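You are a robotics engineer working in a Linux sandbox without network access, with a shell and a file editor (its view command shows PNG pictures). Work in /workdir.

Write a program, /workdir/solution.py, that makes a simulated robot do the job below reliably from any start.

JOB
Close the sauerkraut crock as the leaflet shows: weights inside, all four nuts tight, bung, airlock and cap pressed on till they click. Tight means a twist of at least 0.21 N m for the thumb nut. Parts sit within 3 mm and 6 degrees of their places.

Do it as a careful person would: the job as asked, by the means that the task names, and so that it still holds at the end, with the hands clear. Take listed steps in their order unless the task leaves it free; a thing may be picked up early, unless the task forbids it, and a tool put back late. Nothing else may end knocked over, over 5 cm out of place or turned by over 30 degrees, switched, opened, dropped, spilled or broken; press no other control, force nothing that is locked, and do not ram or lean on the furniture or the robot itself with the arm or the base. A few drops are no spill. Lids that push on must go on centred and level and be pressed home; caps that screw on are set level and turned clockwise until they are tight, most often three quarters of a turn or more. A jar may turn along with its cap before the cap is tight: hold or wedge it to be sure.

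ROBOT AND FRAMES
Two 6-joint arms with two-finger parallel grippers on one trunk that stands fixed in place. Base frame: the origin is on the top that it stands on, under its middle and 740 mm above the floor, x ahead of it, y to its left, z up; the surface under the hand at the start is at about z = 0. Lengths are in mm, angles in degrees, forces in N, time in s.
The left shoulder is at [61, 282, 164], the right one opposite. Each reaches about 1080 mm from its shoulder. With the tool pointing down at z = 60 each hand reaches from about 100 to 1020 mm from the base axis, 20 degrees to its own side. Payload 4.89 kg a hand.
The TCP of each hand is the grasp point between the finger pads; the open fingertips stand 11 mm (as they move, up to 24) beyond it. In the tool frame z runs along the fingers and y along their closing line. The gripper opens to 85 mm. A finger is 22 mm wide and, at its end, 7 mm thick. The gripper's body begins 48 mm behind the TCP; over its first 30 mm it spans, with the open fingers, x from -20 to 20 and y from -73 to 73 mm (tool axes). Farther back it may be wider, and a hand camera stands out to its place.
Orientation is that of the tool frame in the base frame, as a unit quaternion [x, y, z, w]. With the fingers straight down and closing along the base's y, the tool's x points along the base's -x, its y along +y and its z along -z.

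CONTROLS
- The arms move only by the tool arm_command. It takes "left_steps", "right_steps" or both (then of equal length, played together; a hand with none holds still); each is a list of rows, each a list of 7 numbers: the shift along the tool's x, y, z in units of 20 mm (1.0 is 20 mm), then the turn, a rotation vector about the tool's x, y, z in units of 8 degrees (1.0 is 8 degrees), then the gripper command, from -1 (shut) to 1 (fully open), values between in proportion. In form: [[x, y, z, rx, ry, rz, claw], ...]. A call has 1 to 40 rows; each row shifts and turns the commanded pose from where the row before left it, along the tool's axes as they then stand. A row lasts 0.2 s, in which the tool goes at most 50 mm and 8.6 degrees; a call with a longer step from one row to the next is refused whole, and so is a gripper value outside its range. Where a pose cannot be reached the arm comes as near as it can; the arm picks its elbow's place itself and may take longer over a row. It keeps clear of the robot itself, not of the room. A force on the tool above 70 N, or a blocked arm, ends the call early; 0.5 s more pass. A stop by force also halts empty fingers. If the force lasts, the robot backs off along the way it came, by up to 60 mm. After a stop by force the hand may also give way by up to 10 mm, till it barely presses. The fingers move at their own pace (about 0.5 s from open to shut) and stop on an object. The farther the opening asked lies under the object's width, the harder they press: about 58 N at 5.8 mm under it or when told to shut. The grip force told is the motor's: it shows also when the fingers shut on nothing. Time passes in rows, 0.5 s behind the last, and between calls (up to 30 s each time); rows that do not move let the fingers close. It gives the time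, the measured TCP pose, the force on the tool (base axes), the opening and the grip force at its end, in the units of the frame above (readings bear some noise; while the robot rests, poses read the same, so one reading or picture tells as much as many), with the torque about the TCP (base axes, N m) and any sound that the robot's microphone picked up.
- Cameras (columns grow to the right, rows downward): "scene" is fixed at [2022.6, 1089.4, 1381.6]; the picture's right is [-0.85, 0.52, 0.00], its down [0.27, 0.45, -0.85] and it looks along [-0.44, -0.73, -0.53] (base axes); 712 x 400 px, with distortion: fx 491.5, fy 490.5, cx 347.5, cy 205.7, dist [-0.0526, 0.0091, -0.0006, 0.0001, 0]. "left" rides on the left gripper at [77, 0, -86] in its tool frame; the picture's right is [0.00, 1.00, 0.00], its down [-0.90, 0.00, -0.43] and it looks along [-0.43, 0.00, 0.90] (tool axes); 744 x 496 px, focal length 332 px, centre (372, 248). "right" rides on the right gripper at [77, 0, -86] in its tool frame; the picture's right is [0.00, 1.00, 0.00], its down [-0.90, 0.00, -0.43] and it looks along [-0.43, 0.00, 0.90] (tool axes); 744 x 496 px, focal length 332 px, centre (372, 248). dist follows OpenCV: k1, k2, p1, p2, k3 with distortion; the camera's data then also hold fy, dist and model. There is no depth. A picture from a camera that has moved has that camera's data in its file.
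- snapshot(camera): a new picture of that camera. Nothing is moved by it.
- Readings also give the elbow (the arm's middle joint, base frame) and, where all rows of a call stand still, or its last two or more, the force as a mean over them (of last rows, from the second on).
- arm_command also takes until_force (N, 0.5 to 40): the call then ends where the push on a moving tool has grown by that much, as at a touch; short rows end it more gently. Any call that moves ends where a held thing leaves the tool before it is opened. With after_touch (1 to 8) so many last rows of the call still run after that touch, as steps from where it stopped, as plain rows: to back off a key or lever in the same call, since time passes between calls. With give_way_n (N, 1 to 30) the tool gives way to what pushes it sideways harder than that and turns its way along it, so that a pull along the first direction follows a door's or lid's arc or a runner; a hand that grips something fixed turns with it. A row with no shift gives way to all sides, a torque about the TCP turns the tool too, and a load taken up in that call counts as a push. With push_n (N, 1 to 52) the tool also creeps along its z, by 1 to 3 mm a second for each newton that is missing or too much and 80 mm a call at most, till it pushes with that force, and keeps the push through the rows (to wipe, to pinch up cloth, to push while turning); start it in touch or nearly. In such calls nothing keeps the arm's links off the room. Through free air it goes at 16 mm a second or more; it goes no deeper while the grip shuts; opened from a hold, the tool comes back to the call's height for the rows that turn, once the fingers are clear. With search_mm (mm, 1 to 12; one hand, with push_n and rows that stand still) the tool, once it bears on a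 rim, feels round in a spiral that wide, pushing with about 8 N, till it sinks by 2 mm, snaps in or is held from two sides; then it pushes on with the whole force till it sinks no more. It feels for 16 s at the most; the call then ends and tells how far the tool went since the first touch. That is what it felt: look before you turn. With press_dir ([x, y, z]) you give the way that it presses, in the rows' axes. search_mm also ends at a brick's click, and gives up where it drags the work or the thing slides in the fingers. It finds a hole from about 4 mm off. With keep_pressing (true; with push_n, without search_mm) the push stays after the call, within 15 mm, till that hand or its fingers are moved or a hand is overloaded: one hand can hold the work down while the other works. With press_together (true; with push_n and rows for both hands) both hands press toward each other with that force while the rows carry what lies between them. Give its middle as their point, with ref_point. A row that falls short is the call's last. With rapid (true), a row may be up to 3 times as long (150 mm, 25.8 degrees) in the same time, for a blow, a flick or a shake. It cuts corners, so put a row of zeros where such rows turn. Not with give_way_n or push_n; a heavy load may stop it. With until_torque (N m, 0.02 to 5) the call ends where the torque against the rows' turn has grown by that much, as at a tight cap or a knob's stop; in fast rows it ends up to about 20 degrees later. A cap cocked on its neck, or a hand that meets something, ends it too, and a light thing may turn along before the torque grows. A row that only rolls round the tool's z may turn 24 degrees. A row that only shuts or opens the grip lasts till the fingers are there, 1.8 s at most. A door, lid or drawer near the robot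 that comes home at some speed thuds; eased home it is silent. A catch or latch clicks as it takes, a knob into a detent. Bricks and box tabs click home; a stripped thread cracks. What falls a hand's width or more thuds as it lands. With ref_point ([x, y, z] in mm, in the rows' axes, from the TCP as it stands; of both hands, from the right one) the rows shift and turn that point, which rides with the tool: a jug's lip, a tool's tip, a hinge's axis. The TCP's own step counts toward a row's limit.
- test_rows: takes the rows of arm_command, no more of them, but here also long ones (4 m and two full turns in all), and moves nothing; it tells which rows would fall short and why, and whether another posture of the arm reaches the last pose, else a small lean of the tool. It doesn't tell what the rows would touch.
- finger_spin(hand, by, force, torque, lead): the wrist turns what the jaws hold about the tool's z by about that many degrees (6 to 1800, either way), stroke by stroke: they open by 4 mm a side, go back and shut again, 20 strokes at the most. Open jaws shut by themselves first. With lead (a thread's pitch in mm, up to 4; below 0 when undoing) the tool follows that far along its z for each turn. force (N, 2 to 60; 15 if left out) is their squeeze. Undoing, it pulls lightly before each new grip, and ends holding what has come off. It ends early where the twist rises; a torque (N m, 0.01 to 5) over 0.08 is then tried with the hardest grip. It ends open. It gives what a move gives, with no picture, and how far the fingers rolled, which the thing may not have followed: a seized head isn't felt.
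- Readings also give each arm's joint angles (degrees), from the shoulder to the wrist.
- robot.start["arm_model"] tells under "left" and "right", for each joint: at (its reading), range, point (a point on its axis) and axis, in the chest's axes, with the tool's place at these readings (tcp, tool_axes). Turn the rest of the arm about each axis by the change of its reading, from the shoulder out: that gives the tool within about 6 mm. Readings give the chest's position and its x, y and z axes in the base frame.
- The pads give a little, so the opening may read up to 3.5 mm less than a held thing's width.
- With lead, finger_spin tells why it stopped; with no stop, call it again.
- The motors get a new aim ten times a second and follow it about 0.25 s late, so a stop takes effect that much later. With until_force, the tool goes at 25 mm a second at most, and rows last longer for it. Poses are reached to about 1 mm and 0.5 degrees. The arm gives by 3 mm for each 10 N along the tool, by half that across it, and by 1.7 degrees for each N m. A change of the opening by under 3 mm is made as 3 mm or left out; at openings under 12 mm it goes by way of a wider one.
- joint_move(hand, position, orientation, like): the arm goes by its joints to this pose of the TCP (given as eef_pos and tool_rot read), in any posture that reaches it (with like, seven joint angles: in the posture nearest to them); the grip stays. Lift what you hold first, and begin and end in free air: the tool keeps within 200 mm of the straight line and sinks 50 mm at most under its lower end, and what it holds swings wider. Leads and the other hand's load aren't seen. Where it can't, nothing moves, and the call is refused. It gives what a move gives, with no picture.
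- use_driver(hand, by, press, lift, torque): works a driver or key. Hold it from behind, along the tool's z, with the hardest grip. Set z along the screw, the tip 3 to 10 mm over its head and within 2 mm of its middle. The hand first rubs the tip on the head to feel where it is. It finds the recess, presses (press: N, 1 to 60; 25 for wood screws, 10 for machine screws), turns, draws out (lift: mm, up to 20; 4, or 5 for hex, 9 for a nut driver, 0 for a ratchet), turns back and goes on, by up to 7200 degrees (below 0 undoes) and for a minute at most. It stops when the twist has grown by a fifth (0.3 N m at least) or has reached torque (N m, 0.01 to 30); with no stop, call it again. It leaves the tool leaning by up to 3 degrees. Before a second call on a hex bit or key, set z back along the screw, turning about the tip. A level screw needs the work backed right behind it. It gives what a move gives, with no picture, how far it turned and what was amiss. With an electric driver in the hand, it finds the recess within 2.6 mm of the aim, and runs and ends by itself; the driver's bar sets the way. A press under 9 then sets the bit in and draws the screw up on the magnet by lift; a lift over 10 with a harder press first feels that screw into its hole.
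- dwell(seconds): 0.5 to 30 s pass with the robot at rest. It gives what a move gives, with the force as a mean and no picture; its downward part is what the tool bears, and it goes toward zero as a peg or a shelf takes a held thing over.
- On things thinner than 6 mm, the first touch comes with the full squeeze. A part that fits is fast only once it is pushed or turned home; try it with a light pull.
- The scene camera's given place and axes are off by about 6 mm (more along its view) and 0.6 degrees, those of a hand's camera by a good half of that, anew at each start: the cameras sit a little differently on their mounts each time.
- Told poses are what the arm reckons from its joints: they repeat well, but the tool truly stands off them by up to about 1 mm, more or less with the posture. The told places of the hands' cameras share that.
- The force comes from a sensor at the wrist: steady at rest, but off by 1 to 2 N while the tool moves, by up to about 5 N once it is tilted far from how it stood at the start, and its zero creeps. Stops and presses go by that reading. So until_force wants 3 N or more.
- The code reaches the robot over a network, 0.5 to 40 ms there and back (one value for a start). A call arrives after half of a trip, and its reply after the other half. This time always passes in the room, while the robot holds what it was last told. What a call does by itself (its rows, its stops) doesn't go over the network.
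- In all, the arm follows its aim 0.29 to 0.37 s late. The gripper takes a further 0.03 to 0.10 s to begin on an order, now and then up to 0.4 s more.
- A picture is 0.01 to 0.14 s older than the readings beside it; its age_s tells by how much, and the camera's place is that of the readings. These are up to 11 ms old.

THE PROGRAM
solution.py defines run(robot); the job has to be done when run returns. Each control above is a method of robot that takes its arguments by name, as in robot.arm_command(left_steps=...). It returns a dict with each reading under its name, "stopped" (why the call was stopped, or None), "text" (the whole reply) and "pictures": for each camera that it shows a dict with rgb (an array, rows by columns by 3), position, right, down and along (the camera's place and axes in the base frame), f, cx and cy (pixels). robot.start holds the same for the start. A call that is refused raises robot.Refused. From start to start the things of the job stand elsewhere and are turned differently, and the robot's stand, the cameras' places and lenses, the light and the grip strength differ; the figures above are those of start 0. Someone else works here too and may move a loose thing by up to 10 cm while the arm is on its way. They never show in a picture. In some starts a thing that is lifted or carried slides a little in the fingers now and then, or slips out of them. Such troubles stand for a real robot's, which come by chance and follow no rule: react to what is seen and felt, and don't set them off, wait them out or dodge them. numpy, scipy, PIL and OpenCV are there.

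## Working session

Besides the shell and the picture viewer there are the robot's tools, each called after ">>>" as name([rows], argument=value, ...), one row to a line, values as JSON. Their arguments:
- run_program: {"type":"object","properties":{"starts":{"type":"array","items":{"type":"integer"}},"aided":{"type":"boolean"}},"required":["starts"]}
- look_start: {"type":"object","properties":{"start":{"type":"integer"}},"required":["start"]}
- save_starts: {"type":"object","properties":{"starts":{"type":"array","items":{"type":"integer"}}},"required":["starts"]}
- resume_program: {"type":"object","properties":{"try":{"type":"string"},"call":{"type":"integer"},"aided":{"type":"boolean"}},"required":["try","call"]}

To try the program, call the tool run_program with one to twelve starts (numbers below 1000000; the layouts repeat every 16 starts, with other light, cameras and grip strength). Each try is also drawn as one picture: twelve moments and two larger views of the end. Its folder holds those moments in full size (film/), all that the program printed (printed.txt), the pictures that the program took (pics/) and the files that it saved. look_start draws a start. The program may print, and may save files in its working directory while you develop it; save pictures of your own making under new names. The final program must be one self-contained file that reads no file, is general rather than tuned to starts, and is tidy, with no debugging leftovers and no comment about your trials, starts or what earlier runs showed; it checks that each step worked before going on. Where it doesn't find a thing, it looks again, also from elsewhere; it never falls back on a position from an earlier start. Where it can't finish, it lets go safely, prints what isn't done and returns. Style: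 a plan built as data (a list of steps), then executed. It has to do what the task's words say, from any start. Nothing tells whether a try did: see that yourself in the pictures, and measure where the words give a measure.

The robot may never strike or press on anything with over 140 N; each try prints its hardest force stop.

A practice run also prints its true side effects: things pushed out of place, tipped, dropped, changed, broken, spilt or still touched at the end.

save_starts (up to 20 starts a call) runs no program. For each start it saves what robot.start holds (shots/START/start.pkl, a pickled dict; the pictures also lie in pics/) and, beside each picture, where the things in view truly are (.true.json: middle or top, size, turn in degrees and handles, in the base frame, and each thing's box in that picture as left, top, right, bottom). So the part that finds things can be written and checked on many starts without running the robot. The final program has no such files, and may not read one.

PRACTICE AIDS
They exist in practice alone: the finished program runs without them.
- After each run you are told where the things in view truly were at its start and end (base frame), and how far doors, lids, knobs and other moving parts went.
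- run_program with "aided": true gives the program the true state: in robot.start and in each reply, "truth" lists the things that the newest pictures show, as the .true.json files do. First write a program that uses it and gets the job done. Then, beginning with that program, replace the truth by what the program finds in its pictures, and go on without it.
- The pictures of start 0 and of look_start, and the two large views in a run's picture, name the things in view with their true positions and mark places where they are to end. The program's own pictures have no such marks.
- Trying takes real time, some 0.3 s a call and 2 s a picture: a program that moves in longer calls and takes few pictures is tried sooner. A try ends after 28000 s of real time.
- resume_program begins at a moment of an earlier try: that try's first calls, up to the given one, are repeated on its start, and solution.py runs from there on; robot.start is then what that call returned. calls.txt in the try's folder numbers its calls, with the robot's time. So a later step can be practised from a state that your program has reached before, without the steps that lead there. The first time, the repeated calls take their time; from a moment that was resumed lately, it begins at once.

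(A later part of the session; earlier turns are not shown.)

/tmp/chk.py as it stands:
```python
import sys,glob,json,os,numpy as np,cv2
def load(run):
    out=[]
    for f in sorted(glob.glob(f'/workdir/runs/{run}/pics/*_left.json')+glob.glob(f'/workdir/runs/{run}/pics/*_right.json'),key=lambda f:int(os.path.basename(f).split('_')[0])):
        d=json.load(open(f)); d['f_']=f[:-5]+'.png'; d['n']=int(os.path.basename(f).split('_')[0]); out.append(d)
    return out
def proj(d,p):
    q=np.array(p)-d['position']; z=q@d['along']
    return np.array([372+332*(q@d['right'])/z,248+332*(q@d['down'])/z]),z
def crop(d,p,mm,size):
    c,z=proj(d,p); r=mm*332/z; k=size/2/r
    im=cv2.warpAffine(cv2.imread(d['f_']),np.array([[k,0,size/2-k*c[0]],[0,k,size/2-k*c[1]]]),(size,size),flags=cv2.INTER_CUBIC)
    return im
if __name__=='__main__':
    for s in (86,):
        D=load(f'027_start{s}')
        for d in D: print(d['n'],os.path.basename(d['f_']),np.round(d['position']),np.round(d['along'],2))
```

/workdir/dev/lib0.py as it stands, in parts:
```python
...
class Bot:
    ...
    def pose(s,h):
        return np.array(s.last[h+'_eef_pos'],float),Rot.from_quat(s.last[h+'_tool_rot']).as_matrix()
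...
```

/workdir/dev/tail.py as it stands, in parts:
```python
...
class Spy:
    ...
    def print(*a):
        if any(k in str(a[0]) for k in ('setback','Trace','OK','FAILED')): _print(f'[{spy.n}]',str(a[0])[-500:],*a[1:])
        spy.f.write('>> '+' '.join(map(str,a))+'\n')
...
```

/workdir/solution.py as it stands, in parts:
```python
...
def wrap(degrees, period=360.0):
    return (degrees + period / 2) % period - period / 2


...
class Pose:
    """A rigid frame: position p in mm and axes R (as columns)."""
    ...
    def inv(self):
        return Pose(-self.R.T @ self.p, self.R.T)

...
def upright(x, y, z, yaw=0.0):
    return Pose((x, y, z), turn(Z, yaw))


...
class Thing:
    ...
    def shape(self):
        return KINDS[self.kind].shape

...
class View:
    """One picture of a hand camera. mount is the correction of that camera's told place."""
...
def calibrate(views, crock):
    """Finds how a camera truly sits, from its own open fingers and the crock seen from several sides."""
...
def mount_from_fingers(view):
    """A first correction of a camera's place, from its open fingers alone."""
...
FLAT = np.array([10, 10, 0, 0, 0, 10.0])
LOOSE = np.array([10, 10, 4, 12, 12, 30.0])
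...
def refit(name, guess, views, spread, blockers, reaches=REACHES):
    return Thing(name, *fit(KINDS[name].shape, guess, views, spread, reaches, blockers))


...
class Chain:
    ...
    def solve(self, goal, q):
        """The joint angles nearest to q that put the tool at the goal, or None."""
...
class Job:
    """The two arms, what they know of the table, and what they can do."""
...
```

View /tmp/w2.png

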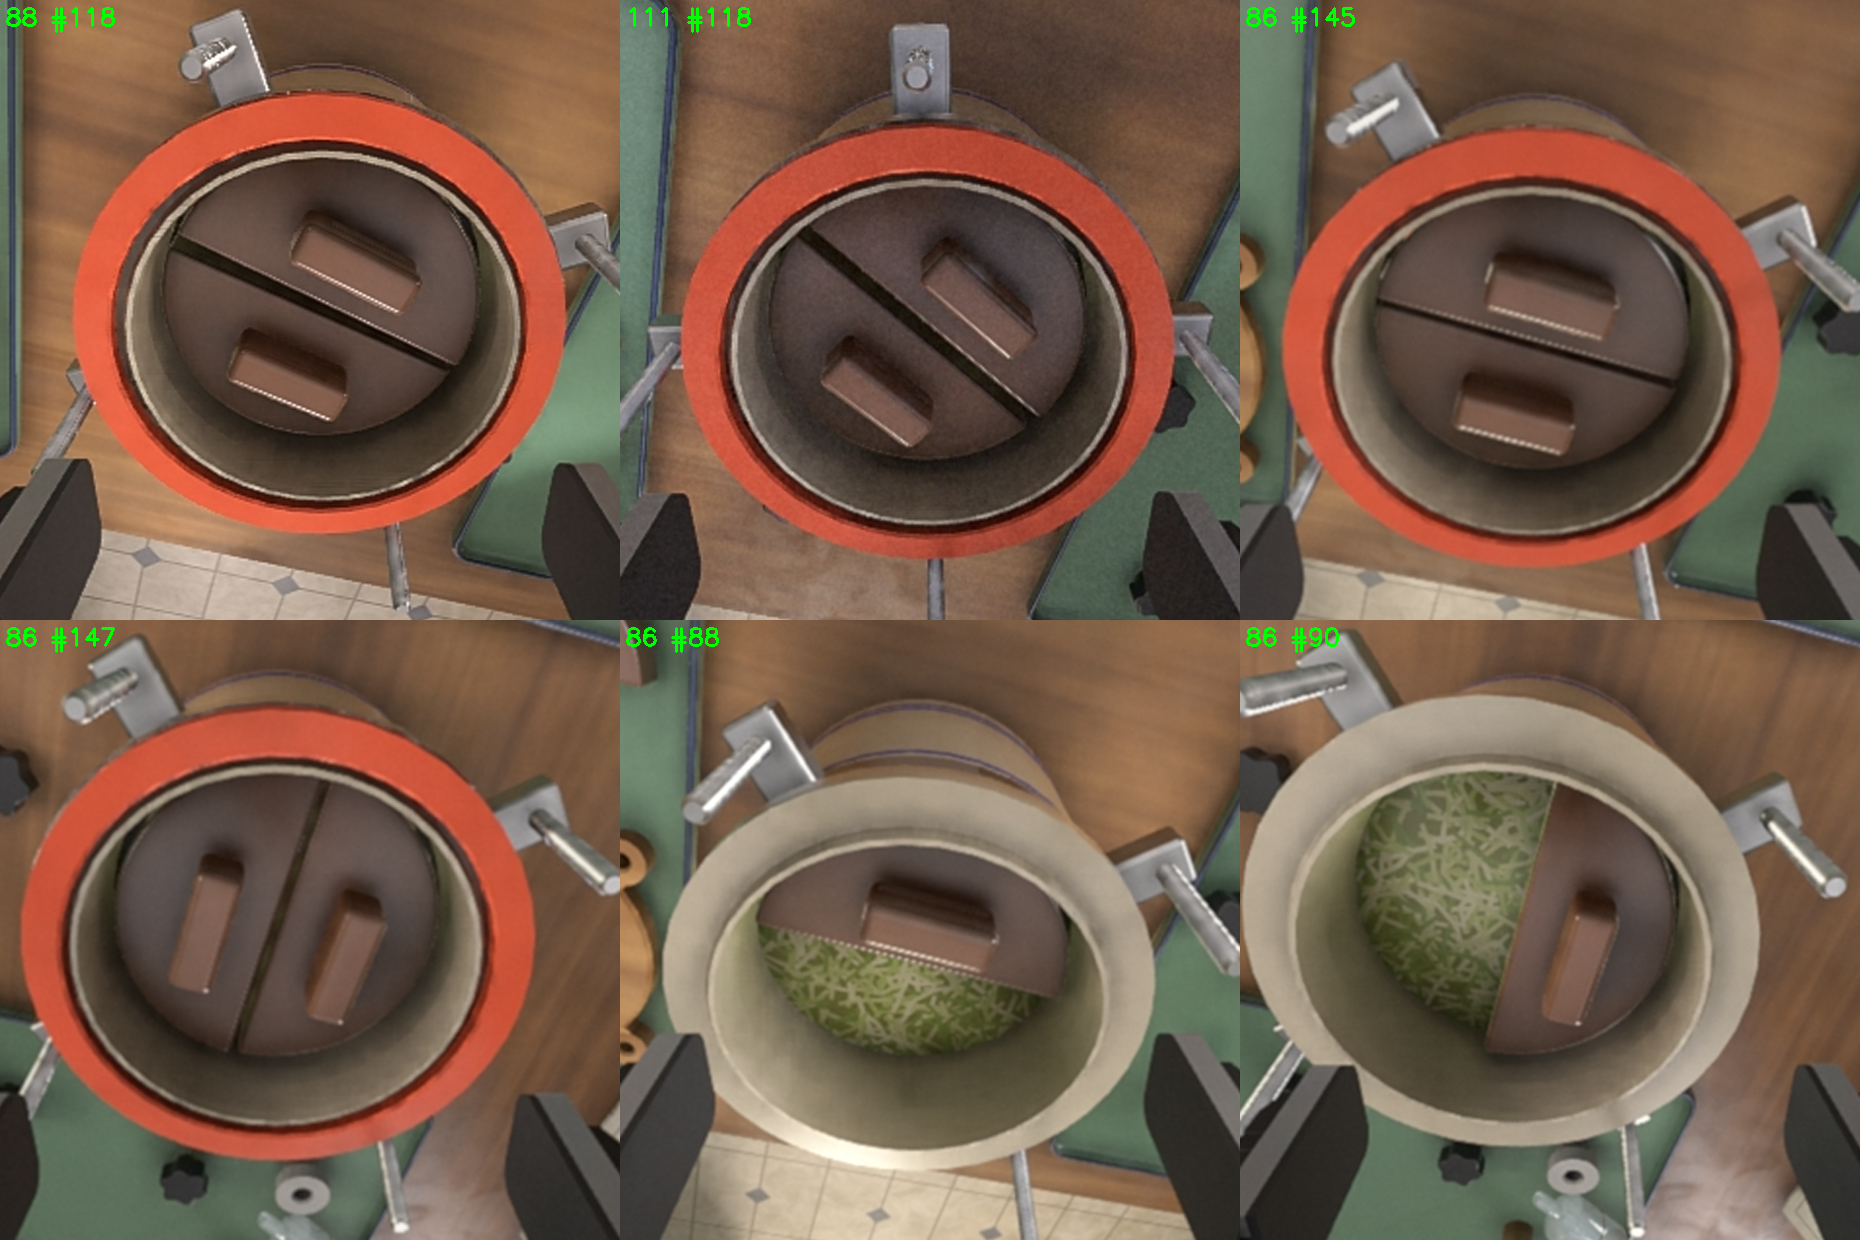

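```bash
cd /workdir; sed -n 283,354p solution.py; sed -n 435,460p solution.py; sed -n 538,604p solution.py; sed -n 700,714p solution.py; sed -n 1003,1010p solution.py; sed -n 1690,1742p solution.py; grep -n "def inspect" -A38 solution.py
```

```text
@dataclass(frozen=True)
class Kind:
    """A kind of thing. It looks the same after a turn by period; rests are the tilts at which it can lie.

    A round part that looks much the same end for end is told by its foot: a mouth or stem (radius, length).
    """
    shape: object
    count: int = 1
    period: float = 0.0
    colour: str = ""
    translucent: bool = False
    rests: tuple = (0,)
    foot: tuple = ()
    grip: Grip = None

    @property
    def sure(self):
        """The score from which a close view bears a pose out; solid parts with a colour show best."""
        return CLEAR if self.colour and not self.translucent else SURE


KINDS = {
    "crock": Kind(Shape([(circle(65.5), 0, 120.5), (circle(72), 120.5, 130.3), (circle(58), 130.3, 134.3)]
                        + [(box(60, 91.3, -7.7, 7.7, yaw), 101, 111.5) for yaw in STUD_YAWS]
                        + [(circle(3, at), 111.5, 160) for at in STUDS], [(circle(56), 88, 134.3)]), period=90),
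    "leaflet": Kind(Board((96, 5), (-56, 266), 210), period=360),
    "tray": Kind(Shape([(box(-164.5, 164.5, -159.5, 159.5, step=4), 0, 12)],
                       [(box(-160, 160, -155, 155, step=4), TRAY_FLOOR, 12)]), count=2, period=180),
    "stand": Kind(Shape([(circle(11), 0, 22)], [(circle(6), 0, 22)])),
    "weight": Kind(Shape([(half_disc(52.8, 2.2), 0, 17), (box(-19.7, 19.7, 16.3, 29.7), 17, 35)]),
                   count=2, period=360, grip=Grip(14, (21,), (0, 15), offset=23, spins=1)),
    "gasket": Kind(Shape([(circle(71), 0, 7)], [(circle(60.7), 0, 7)]),
                   grip=Grip(11, (1.5, 4.8), (0, 15), offset=66, spins=24)),
    "lid": Kind(Shape([(circle(73.2), 0, 12), (circle(20.8), 12, 30)] + [(circle(12, at), 0, 12) for at in STUDS]
                      + [(box(70, 80, -10.5, 10.5, yaw), 0, 12) for yaw in STUD_YAWS],
                      [(circle(12.1), 0, 30)] + [(circle(4, at), 0, 12) for at in STUDS]),
                period=90, grip=Grip(42, (15,), (0, 15, 30))),
    "cap": Kind(Shape([(circle(20.4), 0, 11.5)]), colour="red", rests=(0, 90), foot=(17, 1), grip=Grip(41, (2.5,))),
    "float": Kind(Shape([(circle(10.7), 0, 30.8)]), colour="blue", rests=(0, 90), foot=(7.5, 1), grip=Grip(22, (23,))),
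    "nut": Kind(Shape([(circle(9), 0, 6.7), (circle(14.55, lobes=6, depth=2.8), 6.7, 19.2)]), count=4, period=60,
                colour="dark", rests=(0, 43, 90, 180), grip=Grip(30, (8,), play=30)),
    "cup": Kind(Shape([(circle(4.8), 0, 25), (circle(16.8), 25, 49), (circle(16.8), 50.4, 76)],
                      [(circle(14.7), 27, 76)], faint=True),
                colour="pale", translucent=True, rests=(90, 0), foot=(4.8, 23.5), grip=Grip(34, (42, 30, 18))),
    "bung": Kind(Shape([(circle(10.6), 0, 13), (circle(16), 13, 23)], [(circle(5.2), 0, 23)]),
                 colour="pale", rests=(0, 68, 90, 180), grip=Grip(32, (14,), squeeze=25)),
}


@dataclass(eq=False)
class Thing:
    """A thing where it was last seen, with how well the pictures bore that out."""
    kind: str
    pose: Pose
    score: float = 1.0

    @property
    def shape(self):
        return KINDS[self.kind].shape

    @property
    def body(self):
        return self.shape, self.pose

    @property
    def middle(self):
        return self.pose(self.shape.middle)

    @property
    def heights(self):
        return self.pose(self.shape.skin)[:, 2]

class View:
    """One picture of a hand camera. mount is the correction of that camera's told place."""

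    def __init__(self, picture, mount, tool, width):
        self.rgb = np.ascontiguousarray(picture["rgb"])
        self.tone = cv2.GaussianBlur(np.sqrt(self.rgb / np.float32(255)), (0, 0), 0.7)
        axes = np.array([picture["right"], picture["down"], picture["along"]]).T
        self.told = Pose(picture["position"], Rotation.from_matrix(axes).as_matrix())
        self.f, self.centre = picture["f"], np.array([picture["cx"], picture["cy"]]) - 0.5
        self.mount, self.tool, self.width, self.load = mount, tool, width, []

    @property
    def camera(self):
        return self.told @ self.mount

    @property
    def hand(self):
        """The bodies of the gripper and of its load."""
        return [(gripper_shape(round(self.width)), self.tool @ SIDEWAYS), *self.load]

    def project(self, points):
        local = self.camera.inv()(points)
        return self.f * local[..., :2] / np.maximum(local[..., 2:], 1.0) + self.centre

    def shows(self, points, blockers=()):
        size = np.array(self.rgb.shape[1::-1])


def fit(shape, guess, views, spread, reaches, blockers=(), frame=Pose()):
    """Moves a shape onto the edges in the views; gives its pose and the share of its contour that they bear out.

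    spread tells how far it may shift and turn along the frame's axes.
    """
    spread, start = np.maximum(spread, 1e-3) / 3, frame.inv() @ guess
    local = start
    for reach in reaches:
        pose = frame @ local
        found = [view.edges(shape, pose, reach, [*view.hand, *blockers]) for view in views]
        points, slope, miss, strength = (np.concatenate(column) for column in zip(*found))
        if len(points) < 12:
            return pose, 0.0
        rows = twist_rows(frame.inv()(points), slope @ frame.R, local.p)
        step = robust_step(rows, miss, strength, max(reach / 2, 0.8), spread, start.twist_to(local))
        local = local.nudged(step)
    return frame @ local, float(borne_out(miss - rows @ step, strength).mean())


def plainest(plain, free):
    """Of two fits, the one with fewer freedoms, unless the other is clearly better."""
    return free if free[1] > plain[1] + 0.2 else plain


def calibrate(views, crock):
    """Finds how a camera truly sits, from its own open fingers and the crock seen from several sides."""
    mount = views[0].mount
    spread = np.array([8, 8, 12, 0.6, 0.6, 0.6, 10, 10, 1e-3, 1e-3, 1e-3, 10])
    for reach in (5, 4, 3, 3, 2, 2, 2):
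        rows, misses, strengths = [], [], []
        for view in views:
            view.mount = mount
            for shape, pose, blockers in ((PAD_EDGES, view.tool, []), (KINDS["crock"].shape, crock, view.hand)):
                points, slope, miss, strength = view.edges(shape, pose, reach, blockers)
                by_camera = -twist_rows(view.told.inv()(points), slope @ view.told.R, mount.p)
                rows.append(np.c_[by_camera, twist_rows(points, slope, crock.p) * (pose is crock)])
                misses.append(miss)
                strengths.append(strength)
        step = robust_step(np.vstack(rows), np.concatenate(misses), np.concatenate(strengths),
                           max(reach / 2, 0.8), spread, np.r_[Pose().twist_to(mount), np.zeros(6)])
        mount, crock = mount.nudged(step[:6]), crock.nudged(step[6:])
    return mount, crock


def mount_from_fingers(view):
    """A first correction of a camera's place, from its open fingers alone."""
    view.mount, best = Pose(), (-1.0, None)
    for shift in itertools.product((-4, 0, 4), (-4, 0, 4), (-7, 0, 7)):
        view.mount = Pose(shift)
        for reach in (10, 7, 5, 3, 2, 2):
            _, slope, miss, strength = view.edges(PAD_EDGES, view.tool, reach)
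            rows = -slope @ view.told.R
            step = robust_step(rows, miss, strength, max(reach / 2, 1.0), np.full(3, 10.0), view.mount.p)
            view.mount = view.mount.shifted(step)
        best = max(best, (np.sum(strength * np.exp(-miss ** 2 / 3)), view.mount), key=lambda pair: pair[0])
    view.mount = best[1]
    return view.mount


# ---------------------------------------------------------------- finding things

FLAT = np.array([10, 10, 0, 0, 0, 10.0])
LOOSE = np.array([10, 10, 4, 12, 12, 30.0])
REACHES = (8, 6, 4, 3, 2, 2)



def refit(name, guess, views, spread, blockers, reaches=REACHES):
    return Thing(name, *fit(KINDS[name].shape, guess, views, spread, reaches, blockers))


def settle(name, guesses, views, blockers, spread=FLAT):
    """The best of several resting poses, fitted; it leaves their tilt and height only where that shows clearly."""
    rough = sorted((refit(name, guess, views, spread, blockers, (7, 5, 3)) for guess in guesses), key=score_of)
    flat = max((refit(name, thing.pose, views, spread, blockers) for thing in rough[-3:]), key=score_of)
    free = refit(name, flat.pose, views, LOOSE, blockers) if KINDS[name].grip else flat
    sunken = free.heights.min() < min(flat.heights.min(), TRAY_FLOOR) - 3.5
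    better = free.score > flat.score + 0.1 and not alike(free.pose, flat.pose, 4) and not sunken
    return free if better else flat

        return rolled, False

    def look(self):
        view = View(self.call("snapshot", camera=self.side)["pictures"][self.side], self.mount, None, self.width)
        self.pose = view.tool = view.told @ self.camera.inv()
        return view

    def see_hold(self, view, freedoms, reaches):


# ---------------------------------------------------------------- the plan

WEIGHTS = [Place("weight", upright(0, 0, 88, yaw), "crock") for yaw in (0, 180)]
GASKET = Place("gasket", upright(0, 0, 130), "crock", rest=2.5, drop=2.5)
LID = Place("lid", upright(0, 0, 137), "crock")
NUTS = [Place("nut", Pose(stud + LID_TOP * Z), "lid", rest=6, slack=(4.5, 2.2), close=True) for stud in STUDS]
BUNG = Place("bung", upright(0, 0, 154), "lid", rest=2.5, close=True, pad=12)
CUP = Place("cup", upright(0, 0, 157), "lid", rest=1, slack=(9, 4), close=True, pad=23)
FLOAT = Place("float", upright(0, 0, 195), "cup", rest=14.5, drop=14.5)
CAP = Place("cap", upright(0, 0, 223), "cup", rest=1.5, close=True, pad=16)

PLAN = [
    ("find the crock and its parts", Job.survey),
    ("slide the leaflet out of the arms' way", Job.make_room),
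    *[(f"put weight {n} in the crock", Job.put, place) for n, place in enumerate(WEIGHTS, 1)],
    ("lay the gasket on the rim", Job.put, GASKET),
    ("set the lid over the studs", Job.put, LID),
    *[(f"start nut {n} on its stud", Job.start_nut, place) for n, place in enumerate(NUTS, 1)],
    ("tighten the four nuts", Job.tighten, NUTS),
    ("press the bung into the lid", Job.press_on, BUNG),
    ("press the airlock cup into the bung", Job.press_on, CUP),
    ("put the float in the cup", Job.put, FLOAT),
    ("press the cap onto the cup", Job.press_on, CAP),
    ("slide the leaflet back", Job.restore_leaflet),
]
ATTEMPTS = 5


def carry_out(job, name, action, *arguments):
    """Does one step, looking again after each setback; tells whether it got done."""
    print(name)
    for attempt in range(ATTEMPTS):
        try:
            if attempt:
                job.recover()
                if action is not Job.survey:
                    job.survey()
            action(job, *arguments)
            return True
        except Setback as setback:
            print(f"  setback: {setback}")
    return False


def run(robot):
    job, undone = Job(robot), list(PLAN)
    while undone and carry_out(job, *undone[0]):
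        undone.pop(0)
    with contextlib.suppress(Setback):
        job.recover()
    print("NOT DONE: " + "; ".join(name for name, *_ in undone) if undone else "The crock is closed.")
1432:    def inspect(self, place):
1433-        """The part at a place as it shows from two sides, and whether it sits there."""
1434-        part, arm = self.fitted[place], self.active or self.arms[0]
1435-        views = [self.gaze(arm, part.middle, arm.sign * side, 30, 190) for side in (165, 75)]
1436-        self.track(place.base, views)
1437-        guesses = [part.pose @ upright(0, 0, 0, yaw) for yaw in ((0, 20, 40) if place.kind == "nut" else (0,))]
1438-        seen = tinted(settle(place.kind, guesses, views, self.bodies(part), LEVEL), views, self.bodies(part))
1439-        return seen, self.misfit(place, seen, part.pose.p[2]) < 1 and seen.score > KINDS[place.kind].sure
1440-
1441-    def confirm(self, place):
1442-        """Checks that a part which has been fastened is home."""
1443-        self.fitted[place].pose.p[2] = place.seat.p[2]
1444-        if not self.inspect(place)[1]:
1445-            raise Setback(f"the {place.kind} is not home")
1446-
1447-    # ------------------------------------------------------------ handling
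1448-
1449-    def plan_grasp(self, part, seats, at=None):
1450-        """The cost and the handiest grasp with either arm, were the part at that pose."""
1451-        moved = Thing(part.kind, at) if at else part
1452-        return min((best_grasp(self.room(arm, part), moved, seats, self.failed) for arm in self.arms), key=first_of)
1453-
1454-    def plan_detour(self, part, seats):
1455-        """The cost, the grasp and the poses for first laying a part down better, on the spot or where the lid lay."""
1456-        tilt, plans = min(90, round(part.pose.tilt)), [(np.inf, None, None)]
1457-        for spot in (part.middle, self.taken_from["lid"]):
1458-            floor = floor_under(spot, self.others)
1459-            rests = [lying(part.shape, tilt, azimuth, spot, floor) for azimuth in range(0, 360, 45)]
1460-            onward = [(self.plan_grasp(part, seats, rest)[0], rest) for rest in rests]
1461-            for later, rest in sorted(onward, key=first_of)[:3]:
1462-                poses = [rest @ upright(0, 0, 0, yaw) for yaw in range(0, 360, 15)]
1463-                first, grasp = self.plan_grasp(part, poses)
1464-                plans.append((first + later + DETOUR, grasp, poses))
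1465-        return min(plans, key=first_of)
1466-
1467-    def fetch(self, place):
1468-        """Takes a loose part for this place after a close look at it. One that lies badly is first laid better."""
1469-        for earlier_looks in range(5):
1470-            parts = [thing for thing in self.others if thing.kind == place.kind]
```

```bash
cd /workdir; cat > /tmp/meas.py <<'E'
import sys,pickle; sys.path[:0]=['/tmp','/workdir']
sys.dont_write_bytecode=True
import chk, cv2
from solution import *
from multiprocessing import Pool
np.set_printoptions(suppress=True,precision=1,linewidth=190)
class F: start=pickle.load(open('/workdir/shots/0/start.pkl','rb'))
CAM={a.side:a.camera for a in Job(F).arms}
G={80:130,81:120,84:132,86:145,88:118,91:132,92:173,94:153,98:117,101:133,109:174,111:118}
FL={80:589,81:574,84:550,86:600,88:579,91:588,92:585,94:567,98:534,101:593,109:620,111:573}
def meet(ds):
    A=np.zeros((3,3));B=np.zeros(3)
    for d in ds:
        u=np.array(d['along']);P=np.eye(3)-np.outer(u,u);A+=P;B+=P@d['position']
    return np.linalg.solve(A,B)
def side(d): return 'left' if 'left' in d['f_'] else 'right'
def mk(d,m=Pose()):
    v=View(dict(d,rgb=cv2.imread(d['f_'])[...,::-1]),m,None,85.); v.tool=v.told@CAM[side(d)].inv(); return v
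def crock_in(V,c,bl=()):
    g=[refit('crock',upright(c[0],c[1],0,y),V,FLAT,bl) for y in range(0,90,10)]
    return max(g,key=lambda t:t.score)
def one(s):
    D=chk.load(f'027_start{s}'); M={}
    for sd in ('left','right'):
        E=[d for d in D if side(d)==sd]
        i=[k for k,d in enumerate(E) if abs(d['along'][2]+.74)<.02 and abs(d['position'][2]-327)<8][0]
        V=[mk(d) for d in E[i:i+3]]; m=mount_from_fingers(V[0])
        for v in V: v.mount=m
        M[sd]=calibrate(V,crock_in(V,meet(E[i:i+3])).pose)[0]
    def pair(n):
        i=[k for k,d in enumerate(D) if d['n']==n][0]; return [mk(d,M[side(d)]) for d in D[i:i+2]],meet(D[i:i+2])
    V,c=pair(G[s]); ck=crock_in(V,c); out=f'{s:4d} crock {ck.score:.2f} |'
    ga=refit('gasket',ck.pose@upright(0,0,130),V,FLAT,[ck.body])
    W=sorted((refit('weight',ck.pose@upright(0,0,88,y),V,FLAT,[ck.body,ga.body]) for y in (0,90,180,270)),key=lambda t:-t.score)[:2]
    for w,o in (W,W[::-1]):
        w=refit('weight',w.pose,V,LOOSE,[ck.body,ga.body,o.body],(3,2,2)); r=ck.pose.inv()@w.pose
        ideal=upright(0,0,88,round(r.yaw/90)*90)
        out+=f' off {np.linalg.norm(r(w.shape.middle)-ideal(w.shape.middle)):.1f} yaw {wrap(r.yaw,90):5.1f} tilt {r.tilt:.1f} sc {w.score:.2f} |'
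    V,c=pair(FL[s])
    cup=refit('cup',upright(c[0],c[1],157),V,np.array([10,10,3,3,3,0.]),[])
    fl=refit('float',cup.pose@upright(0,0,38),V,np.array([6,6,4,6,6,0.]),[cup.body],(5,3,2,2)); r=cup.pose.inv()@fl.pose
    out+=f' float {r(fl.shape.middle)-(upright(0,0,38)(fl.shape.middle))} tilt {r.tilt:.1f} sc {fl.score:.2f}/{cup.score:.2f}'
    return out
with Pool(4) as p:
    for l in p.map(one,G): print(l)
E
timeout 550 python3 /tmp/meas.py; cmp solution.py runs/027_start86/solution.py && echo same; grep -h setback runs/027_*/printed.txt | sort | uniq -c; grep -c "The crock is closed" runs/027_*/printed.txt
```

```text
  80 crock 0.54 | off 0.6 yaw   0.1 tilt 0.3 sc 0.67 | off 0.2 yaw   0.7 tilt 0.1 sc 0.69 | float [-0.7 -0.7  1.4] tilt 1.0 sc 0.71/0.63
  81 crock 0.59 | off 0.9 yaw  -0.6 tilt 1.1 sc 0.68 | off 1.4 yaw   0.4 tilt 0.7 sc 0.65 | float [-0.4 -0.2  1.6] tilt 0.6 sc 0.67/0.68
  84 crock 0.60 | off 0.8 yaw  -0.2 tilt 0.9 sc 0.64 | off 1.0 yaw   1.9 tilt 1.4 sc 0.69 | float [-0.5  0.4  1.2] tilt 1.4 sc 0.74/0.69
  86 crock 0.51 | off 0.6 yaw   0.6 tilt 0.5 sc 0.60 | off 1.7 yaw   0.2 tilt 1.4 sc 0.52 | float [-0.  -1.   1.7] tilt 2.2 sc 0.76/0.75
  88 crock 0.58 | off 1.3 yaw   0.8 tilt 0.6 sc 0.65 | off 0.9 yaw  -0.6 tilt 0.4 sc 0.58 | float [-0.2 -0.1  1.8] tilt 1.9 sc 0.77/0.75
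  91 crock 0.40 | off 2.2 yaw  -2.6 tilt 1.3 sc 0.64 | off 0.9 yaw  -1.3 tilt 0.6 sc 0.62 | float [-0.5  0.   1.3] tilt 0.9 sc 0.77/0.69
  92 crock 0.57 | off 1.2 yaw   0.2 tilt 0.7 sc 0.60 | off 1.2 yaw   0.5 tilt 1.3 sc 0.61 | float [-1.6  1.1  1.7] tilt 0.8 sc 0.75/0.65
  94 crock 0.59 | off 0.4 yaw  -0.6 tilt 0.7 sc 0.65 | off 1.0 yaw   0.6 tilt 0.3 sc 0.66 | float [-0.6 -0.4  1.6] tilt 0.7 sc 0.77/0.66
  98 crock 0.57 | off 1.1 yaw   0.9 tilt 0.5 sc 0.66 | off 1.3 yaw   0.3 tilt 0.6 sc 0.62 | float [-1.2  0.4  2.2] tilt 1.9 sc 0.85/0.78
 101 crock 0.59 | off 1.4 yaw   0.0 tilt 0.7 sc 0.57 | off 1.0 yaw   1.0 tilt 1.6 sc 0.61 | float [-0.8  0.6  0.9] tilt 0.5 sc 0.72/0.71
 109 crock 0.54 | off 1.1 yaw   0.3 tilt 0.6 sc 0.70 | off 1.6 yaw   0.7 tilt 1.4 sc 0.54 | float [-0.5 -0.1  1.3] tilt 2.0 sc 0.74/0.69
 111 crock 0.59 | off 0.8 yaw   0.4 tilt 0.9 sc 0.65 | off 1.2 yaw   1.0 tilt 1.7 sc 0.65 | float [-1.1  0.7  1.2] tilt 0.7 sc 0.77/0.64
same
      1   setback: the fingers missed the bung
      2   setback: the fingers missed the float
      2   setback: the fingers missed the lid
      3   setback: the fingers missed the nut
      1   setback: the gasket slipped out of the fingers
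      1   setback: the weight does not go to its place
      1   setback: the weight is not where it was
      1   setback: the weight slipped out of the fingers
runs/027_start101/printed.txt:1
runs/027_start109/printed.txt:1
runs/027_start111/printed.txt:1
runs/027_start80/printed.txt:1
runs/027_start81/printed.txt:1
runs/027_start84/printed.txt:1
runs/027_start86/printed.txt:1
runs/027_start88/printed.txt:1
runs/027_start91/printed.txt:1
runs/027_start92/printed.txt:1
runs/027_start94/printed.txt:1
runs/027_start98/printed.txt:1
```

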